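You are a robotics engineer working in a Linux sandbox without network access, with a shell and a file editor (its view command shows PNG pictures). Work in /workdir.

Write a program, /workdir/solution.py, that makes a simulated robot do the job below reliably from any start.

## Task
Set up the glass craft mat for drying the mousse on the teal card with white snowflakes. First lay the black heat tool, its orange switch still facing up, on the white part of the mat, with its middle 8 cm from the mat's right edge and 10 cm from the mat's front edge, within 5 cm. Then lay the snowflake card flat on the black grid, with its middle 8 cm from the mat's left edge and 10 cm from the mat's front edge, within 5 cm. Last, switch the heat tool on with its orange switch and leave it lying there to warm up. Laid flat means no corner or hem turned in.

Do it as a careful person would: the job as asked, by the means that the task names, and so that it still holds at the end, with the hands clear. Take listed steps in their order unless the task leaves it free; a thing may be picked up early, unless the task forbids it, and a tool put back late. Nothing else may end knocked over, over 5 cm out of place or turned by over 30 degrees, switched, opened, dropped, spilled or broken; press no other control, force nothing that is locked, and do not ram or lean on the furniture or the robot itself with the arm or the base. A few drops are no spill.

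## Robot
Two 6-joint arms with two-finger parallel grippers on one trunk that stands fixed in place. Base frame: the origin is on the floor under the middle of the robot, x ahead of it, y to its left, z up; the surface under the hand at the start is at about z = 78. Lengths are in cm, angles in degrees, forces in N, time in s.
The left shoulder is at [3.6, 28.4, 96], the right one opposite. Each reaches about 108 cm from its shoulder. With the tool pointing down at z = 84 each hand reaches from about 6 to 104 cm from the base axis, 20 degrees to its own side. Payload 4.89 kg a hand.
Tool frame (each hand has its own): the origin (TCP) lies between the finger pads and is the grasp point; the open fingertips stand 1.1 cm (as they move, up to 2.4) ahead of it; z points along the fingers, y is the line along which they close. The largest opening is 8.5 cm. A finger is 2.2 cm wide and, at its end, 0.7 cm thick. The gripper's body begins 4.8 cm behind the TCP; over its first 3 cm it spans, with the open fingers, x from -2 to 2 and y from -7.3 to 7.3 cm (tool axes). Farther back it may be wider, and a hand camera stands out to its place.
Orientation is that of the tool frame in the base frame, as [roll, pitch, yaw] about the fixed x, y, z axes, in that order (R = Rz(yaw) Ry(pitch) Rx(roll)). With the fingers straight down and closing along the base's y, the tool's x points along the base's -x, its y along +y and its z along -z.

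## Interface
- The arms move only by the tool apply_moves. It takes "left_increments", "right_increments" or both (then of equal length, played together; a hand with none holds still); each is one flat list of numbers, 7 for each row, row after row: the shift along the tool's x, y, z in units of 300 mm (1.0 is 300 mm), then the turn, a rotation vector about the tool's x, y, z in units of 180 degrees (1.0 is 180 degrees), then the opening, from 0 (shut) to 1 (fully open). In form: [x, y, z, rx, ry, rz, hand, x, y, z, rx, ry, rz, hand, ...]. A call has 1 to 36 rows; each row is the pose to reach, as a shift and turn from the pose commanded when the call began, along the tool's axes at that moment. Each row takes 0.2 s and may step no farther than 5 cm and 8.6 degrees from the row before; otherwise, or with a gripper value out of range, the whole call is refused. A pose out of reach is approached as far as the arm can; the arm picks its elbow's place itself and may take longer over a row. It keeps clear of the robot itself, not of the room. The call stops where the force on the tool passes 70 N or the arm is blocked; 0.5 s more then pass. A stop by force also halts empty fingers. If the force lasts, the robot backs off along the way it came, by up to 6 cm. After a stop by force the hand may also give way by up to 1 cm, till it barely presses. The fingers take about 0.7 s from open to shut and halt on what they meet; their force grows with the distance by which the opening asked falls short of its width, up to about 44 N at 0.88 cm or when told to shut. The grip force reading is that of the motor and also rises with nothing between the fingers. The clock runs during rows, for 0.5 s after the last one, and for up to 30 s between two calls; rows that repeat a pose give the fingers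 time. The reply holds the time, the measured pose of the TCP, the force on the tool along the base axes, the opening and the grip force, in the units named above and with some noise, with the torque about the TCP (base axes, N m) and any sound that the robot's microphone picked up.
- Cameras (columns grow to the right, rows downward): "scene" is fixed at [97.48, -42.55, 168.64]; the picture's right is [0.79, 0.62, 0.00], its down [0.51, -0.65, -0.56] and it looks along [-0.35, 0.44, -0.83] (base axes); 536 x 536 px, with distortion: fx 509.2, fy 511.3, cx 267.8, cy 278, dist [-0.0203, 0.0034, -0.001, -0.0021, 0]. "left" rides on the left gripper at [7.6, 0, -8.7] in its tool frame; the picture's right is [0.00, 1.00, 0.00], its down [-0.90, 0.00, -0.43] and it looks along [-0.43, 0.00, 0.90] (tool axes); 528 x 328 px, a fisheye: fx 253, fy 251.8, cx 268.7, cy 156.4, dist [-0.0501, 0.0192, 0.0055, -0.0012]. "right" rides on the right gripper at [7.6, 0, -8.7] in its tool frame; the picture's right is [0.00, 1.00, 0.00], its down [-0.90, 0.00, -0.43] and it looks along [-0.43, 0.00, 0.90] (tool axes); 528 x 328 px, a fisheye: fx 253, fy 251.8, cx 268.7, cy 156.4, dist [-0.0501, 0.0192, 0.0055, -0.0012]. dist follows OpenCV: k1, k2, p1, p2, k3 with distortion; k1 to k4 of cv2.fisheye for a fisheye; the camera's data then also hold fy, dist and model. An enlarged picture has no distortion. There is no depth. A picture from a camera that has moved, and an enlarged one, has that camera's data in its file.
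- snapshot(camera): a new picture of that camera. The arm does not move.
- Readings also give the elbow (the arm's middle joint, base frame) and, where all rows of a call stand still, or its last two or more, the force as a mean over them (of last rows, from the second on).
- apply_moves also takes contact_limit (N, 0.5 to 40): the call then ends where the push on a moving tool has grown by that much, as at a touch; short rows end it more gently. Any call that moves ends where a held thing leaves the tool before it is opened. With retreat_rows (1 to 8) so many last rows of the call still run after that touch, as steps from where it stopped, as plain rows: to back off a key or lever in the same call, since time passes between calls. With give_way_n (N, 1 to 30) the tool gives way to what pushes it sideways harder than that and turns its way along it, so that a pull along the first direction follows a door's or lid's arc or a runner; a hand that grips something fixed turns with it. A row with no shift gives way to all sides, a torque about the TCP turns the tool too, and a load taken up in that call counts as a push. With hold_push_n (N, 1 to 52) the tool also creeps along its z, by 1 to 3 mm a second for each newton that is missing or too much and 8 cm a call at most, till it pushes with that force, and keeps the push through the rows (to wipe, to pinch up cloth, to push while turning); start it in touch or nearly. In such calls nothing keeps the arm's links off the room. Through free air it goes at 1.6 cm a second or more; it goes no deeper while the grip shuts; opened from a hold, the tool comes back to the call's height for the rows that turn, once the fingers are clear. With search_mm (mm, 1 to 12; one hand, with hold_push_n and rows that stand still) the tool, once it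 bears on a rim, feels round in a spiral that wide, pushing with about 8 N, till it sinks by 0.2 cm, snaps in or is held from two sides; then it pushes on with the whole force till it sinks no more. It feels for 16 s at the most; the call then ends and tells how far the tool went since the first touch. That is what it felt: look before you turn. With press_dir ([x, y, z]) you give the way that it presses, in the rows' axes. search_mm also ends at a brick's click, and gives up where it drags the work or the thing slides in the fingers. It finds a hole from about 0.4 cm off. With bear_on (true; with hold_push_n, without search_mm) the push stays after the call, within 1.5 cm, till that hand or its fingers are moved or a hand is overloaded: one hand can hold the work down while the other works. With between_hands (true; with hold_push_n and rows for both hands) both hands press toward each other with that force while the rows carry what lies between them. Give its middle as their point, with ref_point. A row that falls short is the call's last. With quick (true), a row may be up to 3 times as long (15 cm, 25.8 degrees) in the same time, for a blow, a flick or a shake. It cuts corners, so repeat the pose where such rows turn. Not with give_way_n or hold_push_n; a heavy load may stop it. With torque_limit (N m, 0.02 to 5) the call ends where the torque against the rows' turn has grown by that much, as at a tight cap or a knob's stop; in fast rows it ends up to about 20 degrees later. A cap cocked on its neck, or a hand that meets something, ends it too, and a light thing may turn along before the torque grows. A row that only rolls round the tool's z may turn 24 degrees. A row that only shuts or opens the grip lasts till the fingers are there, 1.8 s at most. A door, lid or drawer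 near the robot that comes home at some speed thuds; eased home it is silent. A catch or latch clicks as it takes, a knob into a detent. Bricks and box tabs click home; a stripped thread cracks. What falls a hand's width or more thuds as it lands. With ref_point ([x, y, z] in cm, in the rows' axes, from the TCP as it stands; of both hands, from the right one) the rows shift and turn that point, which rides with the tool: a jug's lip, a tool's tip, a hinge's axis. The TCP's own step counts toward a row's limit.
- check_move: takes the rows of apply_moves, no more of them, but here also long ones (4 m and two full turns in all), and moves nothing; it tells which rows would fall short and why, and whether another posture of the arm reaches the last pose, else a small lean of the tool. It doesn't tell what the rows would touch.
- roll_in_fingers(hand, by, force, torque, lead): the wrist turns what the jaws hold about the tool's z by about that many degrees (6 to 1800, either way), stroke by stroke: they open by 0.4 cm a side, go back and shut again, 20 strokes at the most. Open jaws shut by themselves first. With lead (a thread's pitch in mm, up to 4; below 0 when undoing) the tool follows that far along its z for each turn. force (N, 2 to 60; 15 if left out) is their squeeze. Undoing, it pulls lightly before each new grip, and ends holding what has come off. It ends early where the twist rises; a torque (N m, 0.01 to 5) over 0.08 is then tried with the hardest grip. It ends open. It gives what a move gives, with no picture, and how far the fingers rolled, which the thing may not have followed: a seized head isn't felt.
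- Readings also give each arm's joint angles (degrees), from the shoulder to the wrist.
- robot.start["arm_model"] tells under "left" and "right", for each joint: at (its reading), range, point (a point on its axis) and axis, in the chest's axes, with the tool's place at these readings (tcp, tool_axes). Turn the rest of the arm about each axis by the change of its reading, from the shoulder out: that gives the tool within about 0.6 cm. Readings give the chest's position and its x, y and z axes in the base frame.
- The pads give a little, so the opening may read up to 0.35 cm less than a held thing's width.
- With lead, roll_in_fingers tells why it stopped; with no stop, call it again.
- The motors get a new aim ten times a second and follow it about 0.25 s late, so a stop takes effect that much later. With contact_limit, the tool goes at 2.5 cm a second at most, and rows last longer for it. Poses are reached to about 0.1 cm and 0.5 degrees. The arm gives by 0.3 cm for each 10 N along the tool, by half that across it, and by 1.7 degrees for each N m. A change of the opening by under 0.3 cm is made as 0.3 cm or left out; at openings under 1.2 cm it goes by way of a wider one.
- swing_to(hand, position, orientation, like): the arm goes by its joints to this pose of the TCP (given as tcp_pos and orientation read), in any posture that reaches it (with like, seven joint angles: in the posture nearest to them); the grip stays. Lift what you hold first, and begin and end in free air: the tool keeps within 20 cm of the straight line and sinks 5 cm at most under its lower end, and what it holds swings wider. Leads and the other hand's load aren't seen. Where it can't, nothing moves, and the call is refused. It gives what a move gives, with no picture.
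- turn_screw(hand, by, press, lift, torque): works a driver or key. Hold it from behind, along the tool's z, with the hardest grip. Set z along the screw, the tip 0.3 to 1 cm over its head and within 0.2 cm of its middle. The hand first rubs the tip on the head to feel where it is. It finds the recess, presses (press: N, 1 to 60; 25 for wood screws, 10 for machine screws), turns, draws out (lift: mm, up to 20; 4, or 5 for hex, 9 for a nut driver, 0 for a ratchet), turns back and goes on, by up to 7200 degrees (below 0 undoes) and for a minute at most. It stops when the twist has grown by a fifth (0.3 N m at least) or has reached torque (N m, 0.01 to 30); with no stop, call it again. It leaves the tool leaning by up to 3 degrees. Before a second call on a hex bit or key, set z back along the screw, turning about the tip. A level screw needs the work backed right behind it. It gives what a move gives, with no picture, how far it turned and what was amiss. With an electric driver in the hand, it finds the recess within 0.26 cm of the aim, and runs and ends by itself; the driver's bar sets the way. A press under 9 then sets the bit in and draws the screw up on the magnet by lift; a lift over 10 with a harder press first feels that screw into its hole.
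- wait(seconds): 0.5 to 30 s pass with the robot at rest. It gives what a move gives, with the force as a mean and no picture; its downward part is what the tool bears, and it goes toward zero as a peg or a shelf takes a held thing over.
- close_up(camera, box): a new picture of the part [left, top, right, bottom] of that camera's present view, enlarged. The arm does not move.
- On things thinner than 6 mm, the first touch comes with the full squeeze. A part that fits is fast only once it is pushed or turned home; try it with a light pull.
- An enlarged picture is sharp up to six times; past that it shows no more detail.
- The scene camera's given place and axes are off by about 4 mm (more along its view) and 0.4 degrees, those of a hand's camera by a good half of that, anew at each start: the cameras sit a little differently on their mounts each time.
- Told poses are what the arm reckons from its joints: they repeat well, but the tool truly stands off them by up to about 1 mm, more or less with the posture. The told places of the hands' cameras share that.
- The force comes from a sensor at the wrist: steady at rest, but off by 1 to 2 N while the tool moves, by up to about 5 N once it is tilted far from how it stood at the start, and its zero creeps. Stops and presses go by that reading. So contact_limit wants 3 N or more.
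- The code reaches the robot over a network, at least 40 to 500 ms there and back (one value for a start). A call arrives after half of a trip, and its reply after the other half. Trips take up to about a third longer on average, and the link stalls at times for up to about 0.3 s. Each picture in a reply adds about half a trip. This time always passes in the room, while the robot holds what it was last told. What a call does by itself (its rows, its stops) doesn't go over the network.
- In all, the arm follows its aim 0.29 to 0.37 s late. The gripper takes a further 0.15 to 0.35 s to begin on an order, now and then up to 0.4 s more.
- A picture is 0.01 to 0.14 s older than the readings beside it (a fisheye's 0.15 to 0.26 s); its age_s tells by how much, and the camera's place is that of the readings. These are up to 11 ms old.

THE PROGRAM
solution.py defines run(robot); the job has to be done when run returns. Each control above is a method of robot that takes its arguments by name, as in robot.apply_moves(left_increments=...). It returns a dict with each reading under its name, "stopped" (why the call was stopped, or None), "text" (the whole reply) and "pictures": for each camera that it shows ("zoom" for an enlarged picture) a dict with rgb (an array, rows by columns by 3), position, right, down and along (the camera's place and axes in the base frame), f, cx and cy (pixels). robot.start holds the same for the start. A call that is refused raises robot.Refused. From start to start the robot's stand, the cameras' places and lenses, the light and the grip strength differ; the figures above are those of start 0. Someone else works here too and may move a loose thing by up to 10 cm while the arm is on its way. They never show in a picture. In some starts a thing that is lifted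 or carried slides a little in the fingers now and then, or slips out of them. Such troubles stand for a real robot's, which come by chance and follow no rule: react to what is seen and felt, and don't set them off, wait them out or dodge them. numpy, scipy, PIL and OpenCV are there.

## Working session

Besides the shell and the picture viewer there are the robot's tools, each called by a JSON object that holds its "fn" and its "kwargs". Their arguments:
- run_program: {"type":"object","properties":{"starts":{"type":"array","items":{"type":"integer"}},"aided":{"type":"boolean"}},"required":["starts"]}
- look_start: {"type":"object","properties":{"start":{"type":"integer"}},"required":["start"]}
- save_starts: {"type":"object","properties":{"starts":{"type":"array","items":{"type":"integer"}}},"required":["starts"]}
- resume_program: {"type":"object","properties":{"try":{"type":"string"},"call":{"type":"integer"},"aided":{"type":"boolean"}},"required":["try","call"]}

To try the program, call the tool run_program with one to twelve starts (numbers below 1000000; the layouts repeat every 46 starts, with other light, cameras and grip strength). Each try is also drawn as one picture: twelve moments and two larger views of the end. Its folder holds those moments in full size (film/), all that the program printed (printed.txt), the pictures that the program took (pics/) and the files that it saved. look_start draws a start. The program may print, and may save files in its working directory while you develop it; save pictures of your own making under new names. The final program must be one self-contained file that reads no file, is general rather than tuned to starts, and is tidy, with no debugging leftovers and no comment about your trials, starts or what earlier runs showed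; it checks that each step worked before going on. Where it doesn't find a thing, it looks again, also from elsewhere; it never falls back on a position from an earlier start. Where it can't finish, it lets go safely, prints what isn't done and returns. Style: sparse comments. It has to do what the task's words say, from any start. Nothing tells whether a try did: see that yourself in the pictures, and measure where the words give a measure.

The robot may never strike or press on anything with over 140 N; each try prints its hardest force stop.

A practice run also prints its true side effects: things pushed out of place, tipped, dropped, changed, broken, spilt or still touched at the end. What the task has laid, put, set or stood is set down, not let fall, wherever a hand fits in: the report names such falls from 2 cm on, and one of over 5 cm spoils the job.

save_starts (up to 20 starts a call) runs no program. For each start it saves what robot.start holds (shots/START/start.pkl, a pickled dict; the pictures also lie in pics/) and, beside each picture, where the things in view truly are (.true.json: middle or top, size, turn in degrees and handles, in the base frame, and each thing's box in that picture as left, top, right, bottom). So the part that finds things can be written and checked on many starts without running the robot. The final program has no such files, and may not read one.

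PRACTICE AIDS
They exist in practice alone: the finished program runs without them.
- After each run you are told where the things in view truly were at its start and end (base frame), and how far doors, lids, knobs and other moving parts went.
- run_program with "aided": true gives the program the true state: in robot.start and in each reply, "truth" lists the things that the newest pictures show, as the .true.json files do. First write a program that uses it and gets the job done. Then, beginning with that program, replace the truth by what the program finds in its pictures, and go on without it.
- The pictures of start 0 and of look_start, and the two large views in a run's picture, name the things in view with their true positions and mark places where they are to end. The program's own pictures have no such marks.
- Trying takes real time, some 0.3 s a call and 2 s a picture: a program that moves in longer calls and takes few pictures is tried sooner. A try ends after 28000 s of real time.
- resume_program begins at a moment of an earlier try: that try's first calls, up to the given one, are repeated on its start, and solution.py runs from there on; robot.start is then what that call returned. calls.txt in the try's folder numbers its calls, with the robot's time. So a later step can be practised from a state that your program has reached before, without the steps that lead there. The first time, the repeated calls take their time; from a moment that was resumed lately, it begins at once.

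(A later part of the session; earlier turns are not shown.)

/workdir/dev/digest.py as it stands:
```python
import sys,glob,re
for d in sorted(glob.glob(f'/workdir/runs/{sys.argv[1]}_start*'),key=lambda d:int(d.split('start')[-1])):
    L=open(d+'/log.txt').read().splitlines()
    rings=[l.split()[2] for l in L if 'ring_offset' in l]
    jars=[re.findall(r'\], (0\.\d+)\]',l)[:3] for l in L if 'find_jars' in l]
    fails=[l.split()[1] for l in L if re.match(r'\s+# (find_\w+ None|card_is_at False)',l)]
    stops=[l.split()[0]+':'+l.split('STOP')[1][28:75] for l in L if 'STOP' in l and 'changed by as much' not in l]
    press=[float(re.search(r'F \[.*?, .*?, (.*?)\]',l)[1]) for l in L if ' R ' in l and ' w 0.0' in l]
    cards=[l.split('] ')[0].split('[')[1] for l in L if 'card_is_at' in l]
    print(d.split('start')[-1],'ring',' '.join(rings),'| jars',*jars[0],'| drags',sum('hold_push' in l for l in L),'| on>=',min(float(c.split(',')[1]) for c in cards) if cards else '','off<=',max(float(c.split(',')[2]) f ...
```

{"fn": "run_program", "kwargs": {"starts": [23,24,25,26,27,28,29,30,31,33,34,35]}}

```text
start 23: the program ran to its end; ended at 110 s after 81 calls; force stops 0; side effects: none; picture: runs/025_start23/film.png
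truly, at the start (base frame, cm): heat tool middle [74.7, -11.9, 81.3], turned 46.0 degrees; white mixing field top [75.8, -29.6, 78.7], turned -89.0 degrees; teal snowflake card middle [81.6, 0.6, 78.7], its own corners [[72.9, 2.1, 78.7], [82.3, -8.3, 78.8], [90.3, -1.0, 78.7], [80.9, 9.4, 78.7]], 100% lying open; black grid top [75.3, 17.4, 78.7], turned -89.0 degrees; heat tool switch middle [72.3, -14.4, 84.1], turned to -0.0 degrees (shut 0.0, open 14.0); craft spatula middle [51.3, -14.3, 78.6], turned 1.0 degrees; plain teal card middle [69.6, 34.4, 78.0], its own corners [[63.7, 40.9, 78.0], [64.8, 27.0, 78.0], [75.6, 27.8, 78.0], [74.5, 41.8, 78.0]], 100% lying open
truly, at the end (base frame, cm): heat tool middle [76.1, -27.3, 81.3], turned -9.0 degrees; white mixing field top [75.8, -29.6, 78.7], turned -89.0 degrees; teal snowflake card middle [75.1, 17.0, 78.7], its own corners [[68.1, 11.6, 78.7], [82.1, 11.6, 78.7], [82.1, 22.4, 78.7], [68.1, 22.4, 78.7]], 100% lying open; black grid top [75.3, 17.4, 78.7], turned -89.0 degrees; heat tool switch middle [72.7, -26.9, 84.1], turned to 14.0 degrees (shut 0.0, open 14.0); wire stand middle [76.5, -32.0, 81.1], turned to 0.0 degrees (shut 0.0, open 65.0); right tape strip middle [78.9, -17.2, 78.9], turned -89.0 degrees; heat tool cord middle [71.8, -43.5, 78.8]; pearl mousse jar middle [88.8, -21.4, 80.2], turned -14.0 degrees; plain teal card middle [69.6, 34.4, 78.0], its own corners [[63.7, 40.9, 78.0], [64.8, 27.0, 78.0], [75.6, 27.8, 78.0], [74.5, 41.8, 78.0]], 100% lying open; snowflake stencil middle [78.2, -9.7, 78.7], turned -83.0 degrees; left tape strip middle [74.8, -3.7, 78.9], turned -89.0 degrees; white card middle [83.1, 35.0, 78.0], its own corners [[78.3, 42.4, 78.0], [77.2, 28.4, 78.0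], [88.0, 27.6, 78.0], [89.1, 41.6, 78.0]], 100% lying open; far tape strip middle [86.9, -7.4, 78.9], turned -89.0 degrees; pearl jar lid middle [96.8, -30.1, 79.4], turned -89.0 degrees; craft spatula middle [51.3, -14.3, 78.6], turned 1.0 degrees
truly, parts that move: heat tool switch turns from 0 (shut) to 14 (open) degrees: -0 at the start, -0 to 14 on the way, 14 at the end; wire stand turns from 0 (shut) to 65 (open) degrees: 0 at the start, 0 to 0 on the way, 0 at the end

start 24: the program ran to its end; ended at 251 s after 125 calls; force stops 0; side effects: none; picture: runs/025_start24/film.png
truly, at the start (base frame, cm): heat tool middle [76.1, -3.4, 81.3], turned 49.0 degrees; white mixing field top [78.1, -21.0, 78.7], turned -86.0 degrees; teal snowflake card middle [82.3, 9.4, 78.7], its own corners [[73.5, 10.5, 78.7], [83.5, 0.7, 78.8], [91.1, 8.3, 78.7], [81.1, 18.2, 78.7]], 100% lying open; black grid top [75.1, 25.9, 78.7], turned -86.0 degrees; heat tool switch middle [73.8, -6.0, 84.1], turned to -0.0 degrees (shut 0.0, open 14.0); craft spatula middle [52.8, -7.1, 78.6], turned 4.0 degrees
truly, at the end (base frame, cm): heat tool middle [78.3, -18.8, 81.3], turned -7.0 degrees; white mixing field top [78.1, -21.0, 78.7], turned -86.0 degrees; teal snowflake card middle [74.8, 25.3, 78.7], its own corners [[68.2, 19.4, 78.7], [82.1, 20.5, 78.7], [81.3, 31.2, 78.7], [67.4, 30.2, 78.7]], 100% lying open; black grid top [75.1, 25.9, 78.7], turned -86.0 degrees; heat tool switch middle [74.9, -18.5, 84.1], turned to 14.0 degrees (shut 0.0, open 14.0); wire stand middle [78.9, -23.4, 81.1], turned to 0.0 degrees (shut 0.0, open 65.0); right tape strip middle [80.5, -6.6, 78.8], turned -92.0 degrees; heat tool cord middle [74.7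, -35.1, 78.8]; pearl mousse jar middle [90.7, -12.1, 80.2], turned -11.0 degrees; left tape strip middle [77.4, 8.0, 78.9], turned -93.0 degrees; plain teal card middle [68.5, 42.5, 78.0], its own corners [[62.2, 48.7, 78.0], [64.0, 34.9, 78.0], [74.7, 36.3, 78.0], [72.9, 50.2, 78.0]], 100% lying open; snowflake stencil middle [80.5, 1.7, 78.7], turned -87.0 degrees; white card middle [81.9, 43.9, 78.0], its own corners [[76.6, 51.0, 78.0], [76.3, 37.0, 78.0], [87.1, 36.8, 78.0], [87.4, 50.8, 78.0]], 100% lying open; pearl jar lid middle [99.1, -20.3, 79.4], turned -86.0 degrees; craft spatula middle [52.8, -7.1, 78.6], turned 4.0 degrees; glass craft mat middle [84.8, 4.1, 78.3], turned -86.0 degrees
truly, parts that move: heat tool switch turns from 0 (shut) to 14 (open) degrees: -0 at the start, -0 to 14 on the way, 14 at the end; wire stand turns from 0 (shut) to 65 (open) degrees: 0 at the start, 0 to 0 on the way, 0 at the end

start 25: the program ran to its end; ended at 113 s after 79 calls; force stops 0; side effects: none; picture: runs/025_start25/film.png
truly, at the start (base frame, cm): heat tool middle [71.0, -13.3, 81.3], turned 47.0 degrees; white mixing field top [72.3, -31.0, 78.7], turned -89.0 degrees; teal snowflake card middle [77.8, -0.8, 78.7], its own corners [[69.1, 0.6, 78.7], [78.6, -9.6, 78.8], [86.5, -2.3, 78.7], [77.0, 8.0, 78.7]], 100% lying open; black grid top [71.3, 16.0, 78.7], turned -89.0 degrees; heat tool switch middle [68.6, -15.9, 84.1], turned to -0.0 degrees (shut 0.0, open 14.0); craft spatula middle [47.6, -16.1, 78.6], turned 1.0 degrees; wire stand middle [75.1, -15.6, 81.3], turned to 0.0 degrees (shut 0.0, open 65.0)
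truly, at the end (base frame, cm): heat tool middle [72.6, -28.9, 81.3], turned -9.0 degrees; white mixing field top [72.3, -31.0, 78.7], turned -89.0 degrees; teal snowflake card middle [71.3, 15.4, 78.7], its own corners [[64.5, 9.8, 78.7], [78.5, 10.2, 78.7], [78.2, 21.0, 78.7], [64.2, 20.5, 78.7]], 100% lying open; black grid top [71.3, 16.0, 78.7], turned -89.0 degrees; heat tool switch middle [69.1, -28.5, 84.1], turned to 14.0 degrees (shut 0.0, open 14.0); wire stand middle [73.0, -33.6, 81.1], turned to 0.0 degrees (shut 0.0, open 65.0); right tape strip middle [75.3, -18.7, 78.9], turned -89.0 degrees; heat tool cord middle [68.4, -45.1, 78.8]; pearl mousse jar middle [85.2, -22.7, 80.2], turned -14.0 degrees; plain teal card middle [65.4, 32.8, 78.0], its own corners [[59.4, 39.3, 78.0], [60.7, 25.4, 78.0], [71.4, 26.4, 78.0], [70.1, 40.3, 78.0]], 100% lying open; snowflake stencil middle [74.5, -11.1, 78.7], turned -82.0 degrees; left tape strip middle [71.0, -5.2, 78.9], turned -89.0 degrees; white card middle [78.9, 33.6, 78.0], its own corners [[74.0, 41.0, 78.0], [73.0, 27.0, 78.0], [83.8, 26.3, 78.0], [84.7, 40.3, 78.0]], 100% lying open; far tape strip middle [83.1, -8.8, 78.9], turned -89.0 degrees; craft spatula middle [47.6, -16.1, 78.6], turned 1.0 degrees; pearl jar lid middle [93.3, -31.3, 79.4], turned -89.0 degrees
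truly, parts that move: heat tool switch turns from 0 (shut) to 14 (open) degrees: -0 at the start, -0 to 14 on the way, 14 at the end; wire stand turns from 0 (shut) to 65 (open) degrees: 0 at the start, 0 to 0 on the way, 0 at the end

start 26: the program ran to its end; ended at 113 s after 77 calls; force stops 0; side effects: none; picture: runs/025_start26/film.png
truly, at the start (base frame, cm): heat tool middle [77.9, -12.3, 81.3], turned 45.0 degrees; white mixing field top [78.6, -30.0, 78.7], turned -90.0 degrees; teal snowflake card middle [85.0, 0.0, 78.7], its own corners [[76.3, 1.7, 78.7], [85.5, -8.8, 78.8], [93.7, -1.7, 78.7], [84.5, 8.8, 78.7]], 100% lying open; black grid top [79.0, 17.0, 78.7], turned -90.0 degrees; heat tool switch middle [75.4, -14.8, 84.1], turned to -0.0 degrees (shut 0.0, open 14.0); craft spatula middle [54.4, -14.3, 78.6], turned 0.0 degrees
truly, at the end (base frame, cm): heat tool middle [79.0, -27.6, 81.3], turned -11.0 degrees; white mixing field top [78.6, -30.0, 78.7], turned -90.0 degrees; teal snowflake card middle [79.2, 16.8, 78.7], its own corners [[72.2, 11.3, 78.7], [86.2, 11.4, 78.7], [86.2, 22.2, 78.7], [72.2, 22.1, 78.7]], 100% lying open; black grid top [79.0, 17.0, 78.7], turned -90.0 degrees; heat tool switch middle [75.5, -27.1, 84.1], turned to 14.0 degrees (shut 0.0, open 14.0); wire stand middle [79.3, -32.3, 81.1], turned to 0.0 degrees (shut 0.0, open 65.0); right tape strip middle [82.0, -17.8, 78.9], turned -90.0 degrees; heat tool cord middle [74.4, -43.8, 78.8]; pearl mousse jar middle [91.8, -22.1, 80.2], turned -15.0 degrees; plain teal card middle [73.6, 34.0, 78.0], its own corners [[67.8, 40.7, 78.0], [68.7, 26.7, 78.0], [79.5, 27.4, 78.0], [78.6, 41.3, 78.0]], 100% lying open; snowflake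 stencil middle [81.5, -10.2, 78.7], turned -84.0 degrees; left tape strip middle [78.1, -4.2, 78.9], turned -90.0 degrees; white card middle [87.1, 34.4, 78.0], its own corners [[82.4, 41.9, 78.0], [81.1, 27.9, 78.0], [91.8, 26.9, 78.0], [93.2, 40.9, 78.0]], 100% lying open; far tape strip middle [90.1, -8.1, 78.9], turned -90.0 degrees; pearl jar lid middle [99.6, -30.9, 79.4], turned -90.0 degrees; craft spatula middle [54.4, -14.3, 78.6], turned 0.0 degrees
truly, parts that move: heat tool switch turns from 0 (shut) to 14 (open) degrees: -0 at the start, -0 to 14 on the way, 14 at the end; wire stand turns from 0 (shut) to 65 (open) degrees: 0 at the start, 0 to 0 on the way, 0 at the end

start 27: the program ran to its end; ended at 106 s after 75 calls; force stops 0; side effects: none; picture: runs/025_start27/film.png
truly, at the start (base frame, cm): heat tool middle [73.8, -15.8, 81.3], turned 43.0 degrees; white mixing field top [74.1, -33.6, 78.7], turned -92.0 degrees; teal snowflake card middle [81.3, -3.7, 78.7], its own corners [[72.7, -1.7, 78.7], [81.6, -12.6, 78.8], [90.0, -5.7, 78.7], [81.1, 5.1, 78.7]], 100% lying open; black grid top [75.8, 13.4, 78.7], turned -92.0 degrees; heat tool switch middle [71.3, -18.2, 84.1], turned to -0.0 degrees (shut 0.0, open 14.0); heat tool cord middle [74.0, -49.0, 78.8]; wire stand middle [77.8, -18.3, 81.3], turned to 0.0 degrees (shut 0.0, open 65.0); plain teal card middle [70.9, 30.6, 78.0], its own corners [[65.3, 37.4, 78.0], [65.8, 23.4, 78.0], [76.6, 23.8, 78.0], [76.1, 37.8, 78.0]], 100% lying open; right tape strip middle [77.8, -21.4, 78.9], turned -92.0 degrees; heat tool plug middle [75.9, -65.6, 82.8], turned -92.0 degrees; craft spatula middle [50.3, -17.2, 78.6], turned -2.0 degrees; pearl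 mousse jar middle [87.5, -26.0, 80.2], turned -17.0 degrees; snowflake stencil middle [77.5, -13.8, 78.7], turned -86.0 degrees; pearl jar lid middle [95.0, -35.0, 79.4], turned -92.0 degrees
truly, at the end (base frame, cm): heat tool middle [74.6, -31.3, 81.3], turned -12.0 degrees; white mixing field top [74.1, -33.6, 78.7], turned -92.0 degrees; teal snowflake card middle [76.0, 12.8, 78.7], its own corners [[68.7, 7.8, 78.7], [82.7, 7.0, 78.7], [83.2, 17.8, 78.7], [69.2, 18.5, 78.7]], 100% lying open; black grid top [75.8, 13.4, 78.7], turned -92.0 degrees; heat tool switch middle [71.2, -30.7, 84.1], turned to 14.0 degrees (shut 0.0, open 14.0); wire stand middle [74.8, -36.0, 81.1], turned to 0.0 degrees (shut 0.0, open 65.0); right tape strip middle [77.8, -21.4, 78.9], turned -92.0 degrees; heat tool cord middle [69.4, -47.3, 78.8]; pearl mousse jar middle [87.5, -26.0, 80.2], turned -17.0 degrees; plain teal card middle [70.9, 30.6, 78.0], its own corners [[65.3, 37.4, 78.0], [65.8, 23.4, 78.0], [76.6, 23.8, 78.0], [76.1, 37.8, 78.0]], 100% lying open; snowflake stencil middle [77.5, -13.8, 78.7], turned -86.0 degrees; left tape strip middle [74.3, -7.7, 78.9], turned -92.0 degrees; white card middle [84.5, 30.6, 78.0], its own corners [[80.0, 38.2, 78.0], [78.2, 24.3, 78.0], [88.9, 23.0, 78.0], [90.7, 36.9, 78.0]], 100% lying open; far tape strip middle [86.2, -12.0, 78.9], turned -92.0 degrees; pearl jar lid middle [95.0, -35.0, 79.4], turned -92.0 degrees; glass craft mat middle [83.3, -9.3, 78.3], turned -92.0 degrees
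truly, parts that move: heat tool switch turns from 0 (shut) to 14 (open) degrees: -0 at the start, -0 to 14 on the way, 14 at the end; wire stand turns from 0 (shut) to 65 (open) degrees: 0 at the start, 0 to 0 on the way, 0 at the end

start 28: the program ran to its end; ended at 142 s after 81 calls; force stops 0; side effects: none; picture: runs/025_start28/film.png
truly, at the start (base frame, cm): heat tool middle [70.5, -15.9, 81.3], turned 44.0 degrees; white mixing field top [70.8, -33.6, 78.7], turned -92.0 degrees; teal snowflake card middle [78.0, -3.8, 78.7], its own corners [[69.3, -1.8, 78.7], [78.3, -12.6, 78.8], [86.6, -5.7, 78.7], [77.6, 5.1, 78.7]], 100% lying open; black grid top [72.3, 13.4, 78.7], turned -92.0 degrees; heat tool switch middle [68.0, -18.3, 84.1], turned to -0.0 degrees (shut 0.0, open 14.0); craft spatula middle [47.0, -17.3, 78.6], turned -2.0 degrees
truly, at the end (base frame, cm): heat tool middle [71.1, -31.5, 81.3], turned -11.0 degrees; white mixing field top [70.8, -33.6, 78.7], turned -92.0 degrees; teal snowflake card middle [72.3, 12.2, 78.7], its own corners [[64.5, 8.2, 78.7], [78.2, 5.7, 78.7], [80.1, 16.3, 78.7], [66.4, 18.8, 78.7]], 100% lying open; black grid top [72.3, 13.4, 78.7], turned -92.0 degrees; heat tool switch middle [67.7, -30.9, 84.1], turned to 14.0 degrees (shut 0.0, open 14.0); wire stand middle [71.4, -36.2, 81.1], turned to 0.0 degrees (shut 0.0, open 65.0); right tape strip middle [74.5, -21.4, 78.9], turned -92.0 degrees; heat tool cord middle [66.2, -47.5, 78.8]; pearl mousse jar middle [84.2, -26.0, 80.2], turned -17.0 degrees; plain teal card middle [67.4, 30.5, 78.0], its own corners [[61.7, 37.3, 78.0], [62.3, 23.3, 78.0], [73.1, 23.7, 78.0], [72.5, 37.7, 78.0]], 100% lying open;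 snowflake stencil middle [74.2, -13.9, 78.7], turned -85.0 degrees; left tape strip middle [71.0, -7.7, 78.9], turned -92.0 degrees; white card middle [80.9, 30.6, 78.0], its own corners [[76.4, 38.2, 78.0], [74.7, 24.3, 78.0], [85.4, 23.0, 78.0], [87.1, 36.9, 78.0]], 100% lying open; far tape strip middle [82.9, -12.0, 78.9], turned -92.0 degrees; pearl jar lid middle [91.8, -35.0, 79.4], turned -92.0 degrees; craft spatula middle [47.0, -17.3, 78.6], turned -2.0 degrees
truly, parts that move: heat tool switch turns from 0 (shut) to 14 (open) degrees: -0 at the start, -0 to 14 on the way, 14 at the end; wire stand turns from 0 (shut) to 65 (open) degrees: 0 at the start, 0 to 0 on the way, 0 at the end

start 29: the program ran to its end; ended at 113 s after 81 calls; force stops 0; side effects: none; picture: runs/025_start29/film.png
truly, at the start (base frame, cm): heat tool middle [79.7, -4.0, 81.3], turned 52.0 degrees; white mixing field top [82.6, -21.5, 78.7], turned -84.0 degrees; teal snowflake card middle [85.4, 9.1, 78.7], its own corners [[76.6, 9.8, 78.7], [86.9, 0.4, 78.8], [94.2, 8.4, 78.7], [83.8, 17.8, 78.7]], 100% lying open; black grid top [77.4, 25.2, 78.7], turned -84.0 degrees; heat tool switch middle [77.6, -6.7, 84.1], turned to -0.0 degrees (shut 0.0, open 14.0); plain teal card middle [70.0, 41.5, 78.0], its own corners [[63.4, 47.4, 78.0], [65.9, 33.6, 78.0], [76.6, 35.6, 78.0], [74.0, 49.4, 78.0]], 100% lying open; craft spatula middle [56.7, -8.8, 78.6], turned 6.0 degrees; white card middle [83.3, 43.5, 78.0], its own corners [[77.8, 50.4, 78.0], [78.1, 36.4, 78.0], [88.9, 36.6, 78.0], [88.6, 50.6, 78.0]], 100% lying open; left tape strip middle [79.0, 4.1, 78.9], turned -84.0 degrees
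truly, at the end (base frame, cm): heat tool middle [83.2, -19.5, 81.3], turned -4.0 degrees; white mixing field top [82.6, -21.5, 78.7], turned -84.0 degrees; teal snowflake card middle [76.9, 24.2, 78.7], its own corners [[70.5, 18.1, 78.7], [84.4, 19.6, 78.7], [83.3, 30.3, 78.7], [69.4, 28.9, 78.7]], 100% lying open; black grid top [77.4, 25.2, 78.7], turned -84.0 degrees; heat tool switch middle [79.7, -19.4, 84.1], turned to 14.0 degrees (shut 0.0, open 14.0); wire stand middle [84.0, -24.2, 81.1], turned to 0.0 degrees (shut 0.0, open 65.0); right tape strip middle [84.5, -8.9, 78.9], turned -84.0 degrees; heat tool cord middle [80.1, -35.8, 78.8]; pearl mousse jar middle [94.8, -12.1, 80.2], turned -9.0 degrees; plain teal card middle [70.0, 41.5, 78.0], its own corners [[63.4, 47.4, 78.0], [65.9, 33.6, 78.0], [76.6, 35.6, 78.0], [74.0, 49.4, 78.0]], 100% lying open; snowflake stencil middle [83.1, -1.5, 78.7], turned -77.0 degrees; left tape strip middle [79.0, 4.1, 78.9], turned -84.0 degrees; white card middle [83.3, 43.5, 78.0], its own corners [[77.8, 50.4, 78.0], [78.1, 36.4, 78.0], [88.9, 36.6, 78.0], [88.6, 50.6, 78.0]], 100% lying open; far tape strip middle [91.4, 1.6, 78.9], turned -84.0 degrees; pearl jar lid middle [103.6, -19.8, 79.4], turned -84.0 degrees; glass craft mat middle [88.1, 3.9, 78.3], turned -84.0 degrees
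truly, parts that move: heat tool switch turns from 0 (shut) to 14 (open) degrees: -0 at the start, -0 to 14 on the way, 14 at the end; wire stand turns from 0 (shut) to 65 (open) degrees: 0 at the start, 0 to 0 on the way, 0 at the end

start 30: the program ran to its end; ended at 117 s after 77 calls; force stops 0; side effects: none; picture: runs/025_start30/film.png
truly, at the start (base frame, cm): heat tool middle [71.3, -18.2, 81.3], turned 41.0 degrees; white mixing field top [70.8, -35.9, 78.7], turned -95.0 degrees; teal snowflake card middle [79.3, -6.4, 78.7], its own corners [[70.8, -4.1, 78.7], [79.2, -15.3, 78.8], [87.9, -8.8, 78.7], [79.5, 2.4, 78.7]], 100% lying open; black grid top [74.5, 11.0, 78.7], turned -95.0 degrees; heat tool switch middle [68.7, -20.5, 84.1], turned to -0.0 degrees (shut 0.0, open 14.0); craft spatula middle [47.8, -18.5, 78.6], turned -5.0 degrees; wire stand middle [75.2, -20.9, 81.3], turned to 0.0 degrees (shut 0.0, open 65.0); right tape strip middle [75.0, -23.9, 78.9], turned -95.0 degrees; snowflake stencil middle [75.1, -16.3, 78.7], turned -88.0 degrees; left tape strip middle [72.2, -10.1, 78.9], turned -95.0 degrees
truly, at the end (base frame, cm): heat tool middle [70.9, -33.9, 81.3], turned -15.0 degrees; white mixing field top [70.8, -35.9, 78.7], turned -95.0 degrees; teal snowflake card middle [74.6, 10.0, 78.7], its own corners [[67.1, 5.3, 78.7], [81.0, 4.0, 78.7], [82.0, 14.7, 78.7], [68.1, 16.0, 78.7]], 100% lying open; black grid top [74.5, 11.0, 78.7], turned -95.0 degrees; heat tool switch middle [67.6, -33.1, 84.1], turned to 14.0 degrees (shut 0.0, open 14.0); wire stand middle [70.8, -38.6, 81.1], turned to 0.0 degrees (shut 0.0, open 65.0); right tape strip middle [75.0, -23.9, 78.9], turned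 -95.0 degrees; heat tool cord middle [65.5, -49.4, 78.8]; pearl mousse jar middle [84.5, -29.0, 80.2], turned -20.0 degrees; plain teal card middle [70.4, 28.3, 78.0], its own corners [[65.1, 35.4, 78.0], [65.0, 21.4, 78.0], [75.8, 21.3, 78.0], [75.9, 35.3, 78.0]], 100% lying open; snowflake stencil middle [75.1, -16.3, 78.7], turned -88.0 degrees; left tape strip middle [72.2, -10.1, 78.9], turned -95.0 degrees; white card middle [83.9, 27.8, 78.0], its own corners [[79.8, 35.6, 78.0], [77.4, 21.8, 78.0], [88.1, 20.0, 78.0], [90.4, 33.8, 78.0]], 100% lying open; far tape strip middle [83.9, -14.9, 78.9], turned -95.0 degrees; craft spatula middle [47.8, -18.5, 78.6], turned -5.0 degrees; glass craft mat middle [81.1, -12.0, 78.3], turned -95.0 degrees
truly, parts that move: heat tool switch turns from 0 (shut) to 14 (open) degrees: -0 at the start, -0 to 14 on the way, 14 at the end; wire stand turns from 0 (shut) to 65 (open) degrees: 0 at the start, 0 to 0 on the way, 0 at the end

start 31: the program ran to its end; ended at 149 s after 81 calls; force stops 0; side effects: none; picture: runs/025_start31/film.png
truly, at the start (base frame, cm): heat tool middle [71.5, -14.1, 81.3], turned 46.0 degrees; white mixing field top [72.7, -31.8, 78.7], turned -89.0 degrees; teal snowflake card middle [78.3, -1.6, 78.7], its own corners [[69.6, -0.1, 78.7], [79.1, -10.4, 78.8], [87.0, -3.1, 78.7], [77.6, 7.2, 78.7]], 100% lying open; black grid top [71.9, 15.2, 78.7], turned -89.0 degrees; heat tool switch middle [69.1, -16.6, 84.1], turned to -0.0 degrees (shut 0.0, open 14.0); plain teal card middle [66.1, 32.1, 78.0], its own corners [[60.1, 38.6, 78.0], [61.3, 24.7, 78.0], [72.1, 25.6, 78.0], [70.9, 39.6, 78.0]], 100% lying open; craft spatula middle [48.1, -16.7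, 78.6], turned 1.0 degrees
truly, at the end (base frame, cm): heat tool middle [72.9, -29.9, 81.3], turned -9.0 degrees; white mixing field top [72.7, -31.8, 78.7], turned -89.0 degrees; teal snowflake card middle [71.6, 14.5, 78.7], its own corners [[64.7, 9.0, 78.7], [78.7, 9.3, 78.7], [78.5, 20.1, 78.7], [64.5, 19.8, 78.7]], 100% lying open; black grid top [71.9, 15.2, 78.7], turned -89.0 degrees; heat tool switch middle [69.4, -29.5, 84.1], turned to 14.0 degrees (shut 0.0, open 14.0); wire stand middle [73.3, -34.6, 81.1], turned to 0.0 degrees (shut 0.0, open 65.0); right tape strip middle [75.7, -19.4, 78.9], turned -89.0 degrees; heat tool cord middle [68.6, -45.9, 78.8]; pearl mousse jar middle [85.7, -23.6, 80.2], turned -14.0 degrees; plain teal card middle [66.1, 32.1, 78.0], its own corners [[60.1, 38.6, 78.0], [61.3, 24.7, 78.0], [72.1, 25.6, 78.0], [70.9, 39.6, 78.0]], 100% lying open; snowflake stencil middle [75.0, -11.9, 78.7], turned -83.0 degrees; left tape strip middle [71.6, -5.9, 78.9], turned -89.0 degrees; white card middle [79.6, 32.9, 78.0], its own corners [[74.7, 40.2, 78.0], [73.7, 26.3, 78.0], [84.5, 25.5, 78.0], [85.5, 39.5, 78.0]], 100% lying open; far tape strip middle [83.6, -9.6, 78.9], turned -89.0 degrees; craft spatula middle [48.1, -16.7, 78.6], turned 1.0 degrees; pearl jar lid middle [93.7, -32.1, 79.4], turned -89.0 degrees
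truly, parts that move: heat tool switch turns from 0 (shut) to 14 (open) degrees: -0 at the start, -0 to 14 on the way, 14 at the end; wire stand turns from 0 (shut) to 65 (open) degrees: 0 at the start, 0 to 0 on the way, 0 at the end

start 33: the program ran to its end; ended at 157 s after 92 calls; force stops 0; side effects: none; picture: runs/025_start33/film.png
truly, at the start (base frame, cm): heat tool middle [72.3, -9.9, 81.3], turned 49.0 degrees; white mixing field top [74.2, -27.6, 78.7], turned -87.0 degrees; teal snowflake card middle [78.7, 2.8, 78.7], its own corners [[69.9, 4.0, 78.7], [79.7, -6.0, 78.8], [87.4, 1.6, 78.7], [77.6, 11.6, 78.7]], 100% lying open; black grid top [71.6, 19.4, 78.7], turned -87.0 degrees; heat tool switch middle [70.0, -12.6, 84.1], turned to -0.0 degrees (shut 0.0, open 14.0); craft spatula middle [49.0, -13.5, 78.6], turned 3.0 degrees; wire stand middle [76.5, -12.1, 81.3], turned to 0.0 degrees (shut 0.0, open 65.0); right tape strip middle [76.8, -15.1, 78.9], turned -87.0 degrees; heat tool cord middle [75.6, -42.9, 78.8]; snowflake stencil middle [75.8, -7.6, 78.7], turned -80.0 degrees; plain teal card middle [65.1, 36.0, 78.0], its own corners [[58.9, 42.3, 78.0], [60.6, 28.4, 78.0], [71.3, 29.8, 78.0], [69.6, 43.7, 78.0]], 100% lying open; left tape strip middle [72.1, -1.8, 78.9], turned -87.0 degrees; pearl mousse jar middle [86.9, -18.8, 80.2], turned -12.0 degrees
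truly, at the end (base frame, cm): heat tool middle [74.8, -25.8, 81.3], turned -7.0 degrees; white mixing field top [74.2, -27.6, 78.7], turned -87.0 degrees; teal snowflake card middle [71.6, 18.5, 78.7], its own corners [[65.0, 12.6, 78.7], [79.0, 13.7, 78.7], [78.1, 24.5, 78.7], [64.1, 23.3, 78.7]], 100% lying open; black grid top [71.6, 19.4, 78.7], turned -87.0 degrees; heat tool switch middle [71.4, -25.5, 84.1], turned to 14.0 degrees (shut 0.0, open 14.0); wire stand middle [75.4, -30.5, 81.1], turned to 0.0 degrees (shut 0.0, open 65.0); right tape strip middle [77.0, -14.8, 78.9], turned -86.0 degrees; heat tool cord middle [71.0, -42.0, 78.8]; pearl mousse jar middle [86.9, -18.8, 80.2], turned -12.0 degrees; plain teal card middle [65.1, 36.0, 78.0], its own corners [[58.9, 42.3, 78.0], [60.6, 28.4, 78.0], [71.3, 29.8, 78.0], [69.6, 43.7, 78.0]], 100% lying open; snowflake stencil middle [75.9, -7.3, 78.7], turned -80.0 degrees; left tape strip middle [72.1, -1.5, 78.9], turned -86.0 degrees; white card middle [78.5, 37.3, 78.0], its own corners [[73.4, 44.5, 78.0], [72.9, 30.5, 78.0], [83.7, 30.1, 78.0], [84.2, 44.1, 78.0]], 100% lying open; pearl jar lid middle [95.2, -27.1, 79.4], turned -87.0 degrees; far tape strip middle [84.4, -4.5, 78.9], turned -86.0 degrees; glass craft mat middle [81.1, -2.5, 78.3], turned -87.0 degrees
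truly, parts that move: heat tool switch turns from 0 (shut) to 14 (open) degrees: -0 at the start, -0 to 14 on the way, 14 at the end; wire stand turns from 0 (shut) to 65 (open) degrees: 0 at the start, 0 to 0 on the way, 0 at the end

start 34: the program ran to its end; ended at 109 s after 77 calls; force stops 0; side effects: none; picture: runs/025_start34/film.png
truly, at the start (base frame, cm): heat tool middle [71.0, -14.6, 81.3], turned 44.0 degrees; white mixing field top [71.5, -32.3, 78.7], turned -91.0 degrees; teal snowflake card middle [78.3, -2.4, 78.7], its own corners [[69.6, -0.6, 78.7], [78.7, -11.2, 78.8], [86.9, -4.2, 78.7], [77.9, 6.4, 78.7]], 100% lying open; black grid top [72.5, 14.7, 78.7], turned -91.0 degrees; heat tool switch middle [68.5, -17.0, 84.1], turned to -0.0 degrees (shut 0.0, open 14.0); craft spatula middle [47.5, -16.3, 78.6], turned -1.0 degrees; wire stand middle [75.0, -17.1, 81.3], turned to 0.0 degrees (shut 0.0, open 65.0); right tape strip middle [75.0, -20.1, 78.9], turned -91.0 degrees; plain teal card middle [67.3, 31.8, 78.0], its own corners [[61.6, 38.5, 78.0], [62.3, 24.5, 78.0], [73.1, 25.0, 78.0], [72.4, 39.0, 78.0]], 100% lying open; left tape strip middle [71.3, -6.5, 78.9], turned -91.0 degrees; snowflake stencil middle [74.6, -12.5, 78.7], turned -85.0 degrees
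truly, at the end (base frame, cm): heat tool middle [71.8, -30.0, 81.3], turned -11.0 degrees; white mixing field top [71.5, -32.3, 78.7], turned -91.0 degrees; teal snowflake card middle [72.3, 14.1, 78.7], its own corners [[65.2, 8.9, 78.7], [79.2, 8.6, 78.7], [79.4, 19.4, 78.7], [65.4, 19.7, 78.7]], 100% lying open; black grid top [72.5, 14.7, 78.7], turned -91.0 degrees; heat tool switch middle [68.4, -29.4, 84.1], turned to 14.0 degrees (shut 0.0, open 14.0); wire stand middle [72.0, -34.7, 81.1], turned to 0.0 degrees (shut 0.0, open 65.0); right tape strip middle [75.0, -20.1, 78.9], turned -91.0 degrees; heat tool cord middle [67.1, -46.1, 78.8]; pearl mousse jar middle [84.8, -24.6, 80.2], turned -16.0 degrees; plain teal card middle [67.3, 31.8, 78.0], its own corners [[61.6, 38.5, 78.0], [62.3, 24.5, 78.0], [73.1, 25.0, 78.0], [72.4, 39.0, 78.0]], 100% lying open; snowflake stencil middle [74.6, -12.6, 78.7], turned -85.0 degrees; left tape strip middle [71.3, -6.5, 78.9], turned -91.0 degrees; white card middle [80.8, 32.0, 78.0], its own corners [[76.2, 39.5, 78.0], [74.7, 25.6, 78.0], [85.4, 24.5, 78.0], [87.0, 38.4, 78.0]], 100% lying open; far tape strip middle [83.3, -10.6, 78.9], turned -91.0 degrees; craft spatula middle [47.5, -16.3, 78.6], turned -1.0 degrees; pearl jar lid middle [92.5, -33.5, 79.4], turned -91.0 degrees
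truly, parts that move: heat tool switch turns from 0 (shut) to 14 (open) degrees: -0 at the start, -0 to 14 on the way, 14 at the end; wire stand turns from 0 (shut) to 65 (open) degrees: 0 at the start, 0 to 0 on the way, 0 at the end

start 35: the program ran to its end; ended at 178 s after 94 calls; force stops 0; side effects: none; picture: runs/025_start35/film.png
truly, at the start (base frame, cm): heat tool middle [75.3, -21.5, 81.3], turned 40.0 degrees; white mixing field top [74.4, -39.2, 78.7], turned -96.0 degrees; teal snowflake card middle [83.6, -9.9, 78.7], its own corners [[75.2, -7.4, 78.7], [83.3, -18.8, 78.8], [92.1, -12.5, 78.7], [83.9, -1.1, 78.7]], 100% lying open; black grid top [79.2, 7.5, 78.7], turned -96.0 degrees; heat tool switch middle [72.6, -23.7, 84.1], turned to -0.0 degrees (shut 0.0, open 14.0); craft spatula middle [51.8, -21.3, 78.6], turned -6.0 degrees; plain teal card middle [75.5, 25.0, 78.0], its own corners [[70.4, 32.2, 78.0], [69.9, 18.2, 78.0], [80.7, 17.8, 78.0], [81.1, 31.8, 78.0]], 100% lying open; heat tool cord middle [73.3, -54.6, 78.8]; wire stand middle [79.1, -24.3, 81.3], turned to 0.0 degrees (shut 0.0, open 65.0); right tape strip middle [78.9, -27.3, 78.9], turned -96.0 degrees
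truly, at the end (base frame, cm): heat tool middle [74.6, -37.3, 81.3], turned -17.0 degrees; white mixing field top [74.4, -39.2, 78.7], turned -96.0 degrees; teal snowflake card middle [78.9, 6.6, 78.7], its own corners [[71.3, 2.1, 78.7], [85.2, 0.4, 78.7], [86.5, 11.1, 78.7], [72.6, 12.8, 78.7]], 100% lying open; black grid top [79.2, 7.5, 78.7], turned -96.0 degrees; heat tool switch middle [71.3, -36.4, 84.1], turned to 14.0 degrees (shut 0.0, open 14.0); wire stand middle [74.4, -42.0, 81.1], turned to 0.0 degrees (shut 0.0, open 65.0); right tape strip middle [78.9, -27.4, 78.9], turned -96.0 degrees; heat tool cord middle [68.6, -52.7, 78.8]; pearl mousse jar middle [88.3, -32.6, 80.2], turned -21.0 degrees; plain teal card middle [75.5, 25.0, 78.0], its own corners [[70.4, 32.2, 78.0], [69.9, 18.2, 78.0], [80.7, 17.8, 78.0], [81.1, 31.8, 78.0]], 100% lying open; snowflake stencil middle [79.2, -19.8, 78.7], turned -90.0 degrees; left tape strip middle [76.5, -13.5, 78.9], turned -96.0 degrees; white card middle [89.0, 24.1, 78.0], its own corners [[85.0, 32.0, 78.0], [82.4, 18.3, 78.0], [93.0, 16.2, 78.0], [95.6, 30.0, 78.0]], 100% lying open; craft spatula middle [51.8, -21.3, 78.6], turned -6.0 degrees; far tape strip middle [88.0, -18.6, 78.9], turned -96.0 degrees; pearl jar lid middle [95.2, -42.1, 79.4], turned -96.0 degrees
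truly, parts that move: heat tool switch turns from 0 (shut) to 14 (open) degrees: -0 at the start, -0 to 14 on the way, 14 at the end; wire stand turns from 0 (shut) to 65 (open) degrees: 0 at the start, 0 to 0 on the way, 0 at the end
```

```bash
cd /workdir && python dev/digest.py 025; cut -c1-200 runs/025_start24/log.txt | head -130
```

```text
23 ring -0.16 -0.14 -0.18 -0.18 -0.16 -0.18 -0.12 -0.12 -0.14 -0.16 0.04 0.04 0.02 | jars 0.85 0.61 0.42 | drags 3 | on>= 0.94 off<= 0.0 | press 9.7 | [] [] 
24 ring 0.02 0.06 0.26 0.22 0.22 0.56 -0.02 -0.02 0.42 -0.06 -0.06 -1.6 0.02 0.02 -1.56 0.0 -0.04 0.18 0.16 0.14 0.18 0.18 0.04 | jars 0.88 0.56 0.4 | drags 3 | on>= 0.98 off<= 0.0 | press 7.4 | [] [] 
25 ring 0.12 0.12 0.1 0.12 0.1 0.08 0.12 0.12 0.08 0.14 0.14 0.08 | jars 0.88 0.6 0.43 | drags 3 | on>= 1.0 off<= 0.0 | press 9.8 | [] [] 
26 ring -0.04 -0.02 0.02 0.0 0.02 -0.02 -0.02 0.0 -0.02 0.0 -0.02 -0.02 | jars 0.86 0.57 0.41 | drags 3 | on>= 1.0 off<= 0.0 | press 6.3 | [] [] 
27 ring -0.12 -0.14 -0.14 -0.1 -0.14 -0.08 -0.1 -0.06 0.0 0.02 0.0 0.0 | jars 0.86 0.58 0.4 | drags 3 | on>= 0.98 off<= 0.0 | press 5.5 | [] [] 
28 ring 0.22 0.24 0.26 0.22 0.26 0.22 0.28 0.24 0.24 0.28 0.28 0.04 | jars 0.89 0.62 0.44 | drags 3 | on>= 0.97 off<= 0.02 | press 10.1 | [] [] 
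29 ring -0.1 -0.08 -0.08 -0.04 -0.06 -0.06 -0.04 -0.04 -0.04 -0.06 -0.06 -0.12 0.06 | jars 0.85 0.59 0.41 | drags 3 | on>= 0.98 off<= 0.0 | press 10.1 | [] [] 
30 ring 0.04 0.04 0.08 0.04 0.02 0.08 0.08 0.02 0.16 0.22 0.2 0.02 | jars 0.86 0.54 0.41 | drags 3 | on>= 0.98 off<= 0.0 | press 7.5 | [] [] 
31 ring -0.04 0.0 0.02 0.04 0.0 0.02 -0.04 0.02 -0.02 0.02 0.16 0.16 0.06 | jars 0.88 0.56 0.39 | drags 3 | on>= 1.0 off<= 0.0 | press 10.6 | [] [] 
33 ring -0.06 -0.04 -0.04 -0.02 -1.6 -0.1 -0.06 -0.06 -0.04 -0.06 -0.08 -0.04 -0.06 -0.02 -0.02 | jars 0.88 0.52 0.43 | drags 3 | on>= 0.97 off<= 0.0 | press 7.1 | [] [] 
34 ring -0.02 -0.02 -0.04 -0.06 -0.02 -0.02 0.0 -0.02 -0.06 -0.04 0.0 0.0 | jars 0.83 0.62 0.39 | drags 3 | on>= 0.98 off<= 0.0 | press 8.6 | [] [] 
35 ring 0.06 0.08 -1.78 0.06 0.1 0.04 0.08 0.08 0.1 0.06 0.1 0.06 0.08 0.06 0.08 0.06 | jars 0.86 0.58 0.42 | drags 3 | on>= 0.98 off<= 0.0 | press 9.5 | [] [] 
   # find_mat [84.5, 4.0, 78.7, 0.0, 0.0, 4.0] 0.82 
1 L 7 [69.28, 25.0, 108.63] [179.9, 9.9, -176.0] F [-0.4, -1.6, 0.7] w 8.53 0.2    t 2.8
2 R 8 [72.34, -18.89, 108.63] [180.0, 10.0, -176.1] F [-0.4, -0.2, 0.2] w 8.53 0.1    t 5.5
3 snap left
4 snap right
   # find_mat [84.5, 4.0, 78.7, 0.0, 0.0, 4.0] 0.77 
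   # find_jars [[97.7, -20.09, 81.3], [90.9, -12.09, 81.3]] [[[97.7, -20.1], 0.88], [[90.9, -12.1], 0.56], [[71.3, -9.1], 0.4], [[78.7, -28.1], 0.36], [[89.7, 1.9], 0.35]] 
5 R 3 [72.33, -18.89, 108.65] [180.0, 10.0, -176.1] F [-0.4, -0.1, -0.1] w 6.8 0.1    t 9.8
6 snap right
   # find_tool [75.77, -3.44, 81.3, -0.8, 0.0, 48.58] [0.14, 0.09, [0.14, 0.06, 0.05]] 
7 R 8 [73.68, -5.67, 90.66] [-179.9, -0.1, -131.3] F [0.2, 0.0, 0.9] w 6.8 0.1    t 14.0
8 snap right
   # find_tool [75.96, -3.68, 81.3, -0.78, 0.0, 48.41] [0.18, 0.12, [0.18, -0.01, -0.01]] 
9 R 4 [74.01, -5.95, 87.8] [-179.9, -0.1, -131.4] F [0.0, 0.6, 0.5] w 6.8 0.1    t 17.1
10 R 16 [74.0, -5.83, 81.16] [179.6, -0.1, -131.9] F [0.1, 0.4, 0.5] w 6.8 0.1 {'contact_limit': 6.0}   t 21.6
11 snap right
   # ring_offset 0.02 None 
12 R 3 [74.0, -5.83, 81.18] [179.7, 0.5, -131.9] F [0.8, 0.6, 0.7] w 5.15 22.7    t 24.7
13 snap right
   # ring_offset 0.06 None 
14 R 5 [73.99, -5.82, 83.93] [179.7, 0.3, -131.9] F [0.1, 0.5, -3.6] w 5.15 21.8    t 27.7
15 snap right
   # ring_offset 0.26 None 
16 R 7 [73.24, -8.07, 84.02] [179.7, 0.3, -140.7] F [0.7, 0.8, -2.8] w 5.15 22.5 {'contact_limit': 3.0}   t 31.2
17 snap right
   # ring_offset 0.22 None 
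18 R 7 [72.44, -10.11, 84.02] [179.6, 0.3, -150.1] F [0.6, 0.5, -2.2] w 5.15 21.7 {'contact_limit': 3.0}   t 34.6
19 snap right
   # ring_offset 0.22 None 
20 R 7 [71.8, -12.37, 83.95] [179.7, 0.5, -158.9] F [0.3, 0.4, -3.1] w 5.15 21.7 {'contact_limit': 3.0}   t 38.1
21 snap right
   # ring_offset 0.56 None 
22 R 12 [71.83, -12.31, 81.35] [179.8, 1.3, -159.3] F [-1.0, 0.3, 2.3] w 5.15 21.8 {'contact_limit': 7.0}   t 42.5
23 R 3 [71.82, -12.32, 81.35] [179.8, 1.2, -159.3] F [0.1, 0.5, 0.2] w 6.8 0.0    t 45.4
24 R 7 [71.81, -12.38, 85.12] [179.9, 0.7, -159.2] F [-0.1, 0.8, 0.1] w 6.8 0.0    t 48.0
25 R 5 [71.72, -12.37, 90.73] [179.9, 0.7, -159.3] F [0.5, 0.4, -0.4] w 6.8 0.0    t 50.2
26 snap right
   # find_tool [74.64, -11.73, 81.3, 2.16, 0.0, 19.68] [0.17, 0.12, [0.17, 0.02, 0.02]] 
27 R 4 [71.82, -12.73, 87.71] [-179.9, 0.2, -160.3] F [-0.5, 0.6, 0.5] w 6.8 0.1    t 53.3
28 R 16 [71.8, -12.71, 81.21] [179.6, 0.0, -160.3] F [0.5, 0.7, -0.2] w 6.8 0.0 {'contact_limit': 6.0}   t 57.7
29 snap right
   # ring_offset -0.02 None 
30 R 3 [71.8, -12.72, 81.22] [179.6, 0.0, -160.3] F [0.9, 0.3, 0.2] w 5.2 22.6    t 60.6
31 snap right
   # ring_offset -0.02 None 
32 R 5 [71.79, -12.73, 84.01] [179.6, -0.2, -160.3] F [0.5, 0.6, -2.9] w 5.2 22.5    t 63.5
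33 snap right
   # ring_offset 0.42 None 
34 R 12 [71.8, -12.7, 81.33] [179.6, 0.1, -160.3] F [-0.1, 0.2, -0.7] w 5.2 22.6 {'contact_limit': 7.0}   t 67.9
35 R 3 [71.82, -12.7, 81.24] [179.6, 0.1, -160.3] F [0.2, 0.7, -0.9] w 6.85 0.1    t 70.3
36 R 6 [71.82, -12.68, 85.2] [179.6, 0.1, -160.3] F [0.3, 0.0, -0.5] w 6.85 0.0    t 72.8
37 R 5 [71.83, -12.68, 90.72] [179.8, -0.2, -160.3] F [0.0, 0.8, -0.1] w 6.85 0.0    t 75.1
38 snap right
   # find_tool [74.73, -11.85, 81.3, 1.69, 0.0, 19.51] [0.17, 0.13, [0.17, 0.03, 0.02]] 
39 R 4 [71.95, -12.84, 87.7] [-179.8, 0.0, -160.3] F [0.6, 0.4, 0.5] w 6.8 0.1    t 78.2
40 R 16 [71.92, -12.82, 81.22] [179.8, 0.1, -160.6] F [-0.2, -0.1, -0.2] w 6.8 0.0 {'contact_limit': 6.0}   t 82.7
41 snap right
   # ring_offset -0.06 None 
42 R 3 [71.92, -12.83, 81.24] [179.8, 0.1, -160.6] F [0.2, -0.6, 0.6] w 5.2 22.7    t 85.7
43 snap right
   # ring_offset -0.06 None 
44 R 5 [71.85, -12.89, 84.05] [179.8, 0.2, -160.6] F [0.0, 0.2, 1.9] w 4.95 23.9   thud t 89.7
45 snap right
   # ring_offset -1.6 None 
46 R 12 [71.86, -12.89, 84.05] [179.8, 0.2, -160.5] F [0.7, 0.4, 0.3] w 4.95 23.9 {'contact_limit': 7.0} STOP stopped in row 3 (right hand): the force on the tool changed by as much as was a  t 92.3
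47 R 12 [71.86, -12.89, 84.05] [179.8, 0.2, -160.5] F [0.3, 0.3, 0.4] w 4.95 23.6 {'contact_limit': 7.0} STOP stopped in row 3 (right hand): the force on the tool changed by as much as was a  t 93.9
48 R 3 [71.86, -12.89, 84.05] [179.8, 0.2, -160.5] F [0.4, 0.4, -0.4] w 6.85 0.1    t 96.3
49 R 6 [71.85, -12.88, 88.06] [179.8, 0.2, -160.5] F [0.2, 0.5, -0.4] w 6.85 0.1    t 98.8
50 R 4 [71.9, -12.88, 90.68] [179.8, 0.2, -160.5] F [0.6, 0.6, -0.4] w 6.85 0.1    t 100.8
51 snap right
   # find_tool [74.72, -11.92, 81.3, 1.04, 0.0, 21.35] [0.17, 0.13, [0.17, 0.03, 0.01]] 
52 R 4 [71.92, -12.98, 87.69] [180.0, -0.3, -158.7] F [0.6, 0.5, -0.3] w 6.85 0.0    t 104.2
53 R 15 [71.89, -13.0, 81.19] [179.8, 0.2, -158.7] F [0.5, 0.5, 0.5] w 6.85 0.0 {'contact_limit': 6.0}   t 108.4
54 snap right
   # ring_offset 0.02 None 
55 R 3 [71.88, -13.0, 81.2] [179.9, 0.2, -158.7] F [-0.4, 0.2, 1.2] w 5.2 22.3    t 111.4
56 snap right
   # ring_offset 0.02 None 
57 R 5 [71.94, -13.06, 83.98] [179.8, 0.1, -158.6] F [0.2, -0.2, -2.6] w 5.08 20.5    t 114.5
58 snap right
   # ring_offset -1.56 None 
59 R 12 [71.93, -13.02, 83.78] [179.8, 0.1, -158.7] F [0.3, 0.5, -2.0] w 5.08 19.9 {'contact_limit': 7.0} STOP stopped in row 4 (right hand): the force on the tool changed by as much as was a  t 117.1
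60 R 11 [71.93, -13.01, 83.78] [179.8, 0.1, -158.7] F [0.2, 0.1, -2.0] w 5.08 19.6 {'contact_limit': 7.0} STOP stopped in row 3 (right hand): the force on the tool changed by as much as was a  t 118.7
61 R 3 [71.94, -13.01, 83.73] [179.8, 0.1, -158.6] F [0.1, -0.3, 0.0] w 6.8 0.0    t 121.1
62 R 6 [71.91, -13.02, 87.78] [179.8, 0.1, -158.6] F [0.4, 0.9, -0.4] w 6.8 0.0    t 123.5
63 R 4 [71.9, -13.02, 90.69] [179.8, 0.1, -158.6] F [0.2, -0.3, -0.9] w 6.8 0.0    t 125.5
64 snap right
   # find_tool [74.58, -11.74, 81.3, 2.39, 0.0, 23.86] [0.17, 0.13, [0.17, 0.03, 0.02]] 
65 R 4 [71.88, -12.96, 87.7] [-179.7, 0.1, -156.2] F [0.4, 0.4, -0.3] w 6.8 0.1    t 128.8
66 R 16 [71.84, -12.96, 81.16] [179.9, 0.0, -156.2] F [0.3, -0.3, 0.0] w 6.8 0.1 {'contact_limit': 6.0}   t 133.2
67 snap right
   # ring_offset 0.0 None 
68 R 3 [71.84, -12.96, 81.17] [179.9, 0.0, -156.2] F [-0.3, -0.4, 0.2] w 5.15 22.3    t 136.5
69 snap right
   # ring_offset -0.04 None 
70 R 5 [71.79, -12.96, 83.95] [179.9, -0.2, -156.2] F [0.2, 0.1, -2.6] w 5.15 22.2    t 139.6
71 snap right
   # ring_offset 0.18 None 
72 R 7 [71.18, -14.79, 84.03] [-180.0, 0.3, -166.1] F [-0.2, 0.1, -3.0] w 5.15 22.2 {'contact_limit': 3.0}   t 143.0
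73 snap right
   # ring_offset 0.16 None 
74 R 8 [70.62, -16.73, 83.96] [179.9, -0.3, -176.1] F [0.6, 0.0, -2.3] w 5.15 22.1 {'contact_limit': 3.0}   t 146.5
75 snap right
   # ring_offset 0.14 None 
76 R 7 [70.07, -18.56, 83.94] [179.6, 0.2, 173.9] F [1.2, 0.8, -2.8] w 5.15 21.9 {'contact_limit': 3.0}   t 150.0
77 snap right
   # ring_offset 0.18 None 
78 R 5 [72.53, -18.36, 84.02] [179.9, 0.1, 174.0] F [-0.5, 0.3, -3.1] w 5.15 21.5 {'contact_limit': 3.0}   t 153.3
79 snap right
   # ring_offset 0.18 None 
80 R 5 [75.09, -18.23, 83.88] [179.9, 0.1, 174.0] F [0.1, 0.4, -2.6] w 5.15 21.8 {'contact_limit': 3.0}   t 156.8
81 R 12 [75.09, -18.22, 81.32] [180.0, 0.4, 173.9] F [-0.7, 0.2, 0.9] w 5.15 21.7 {'contact_limit': 7.0}   t 160.3
82 R 3 [75.09, -18.25, 81.2] [179.9, -0.3, 173.9] F [0.0, 0.3, 0.3] w 6.8 0.0    t 162.8
83 R 6 [75.08, -18.26, 85.2] [179.9, -0.3, 173.9] F [-0.5, 0.4, 0.3] w 6.8 0.1    t 165.3
84 R 5 [75.05, -18.17, 90.75] [179.9, -0.3, 173.9] F [0.0, -0.3, 0.1] w 6.8 0.0    t 167.4
85 snap right
   # find_tool [78.06, -18.53, 81.3, 1.88, 0.0, -6.05] [0.16, 0.12, [0.16, 0.06, 0.01]] 
86 R 7 [72.26, -18.84, 108.65] [-179.8, 10.4, -175.9] F [-0.5, -0.2, -0.7] w 6.8 0.0    t 171.2
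87 L 3 [69.25, 24.98, 108.67] [179.9, 9.9, -176.0] F [-0.9, -0.8, 0.3] w 6.85 0.0    t 173.6
88 snap left
   # find_card [82.0, 13.79, 78.7, 0.0, 0.0, -47.66] [[82.0, 14.0, [14.9, 11.5], 1.11, 0.83]] 
89 L 9 [81.5, 14.26, 93.87] [-179.9, 12.1, 134.6] F [-1.1, -0.4, 0.6] w 6.85 0.0    t 177.4
90 snap left
   # find_card [82.02, 13.82, 78.7, 0.0, 0.0, -47.96] [[82.0, 14.0, [14.5, 11.2], 1.06, 0.92]] 
   # bare_spot [80.87, 16.29, 78.7] None 
91 L 3 [81.49, 14.27, 93.89] [-179.9, 12.1, 134.7] F [-1.5, -0.7, 0.5] w 5.05 0.1    t 180.4
92 L 9 [81.35, 15.82, 81.96] [-179.9, 12.1, 134.7] F [-1.4, -1.2, 0.5] w 5.05 0.1    t 183.4
93 snap left
   # card_is_at True [2162.0, 1.0, 0.0] 
94 L 35 [81.36, 15.84, 81.13] [-180.0, 12.1, 134.6] F [-1.1, -0.8, 1.2] w 5.05 0.6 {'contact_limit': 3.0} STOP stopped in row 22 (left hand): the force on the tool changed by as much as was a  t 189.7
```

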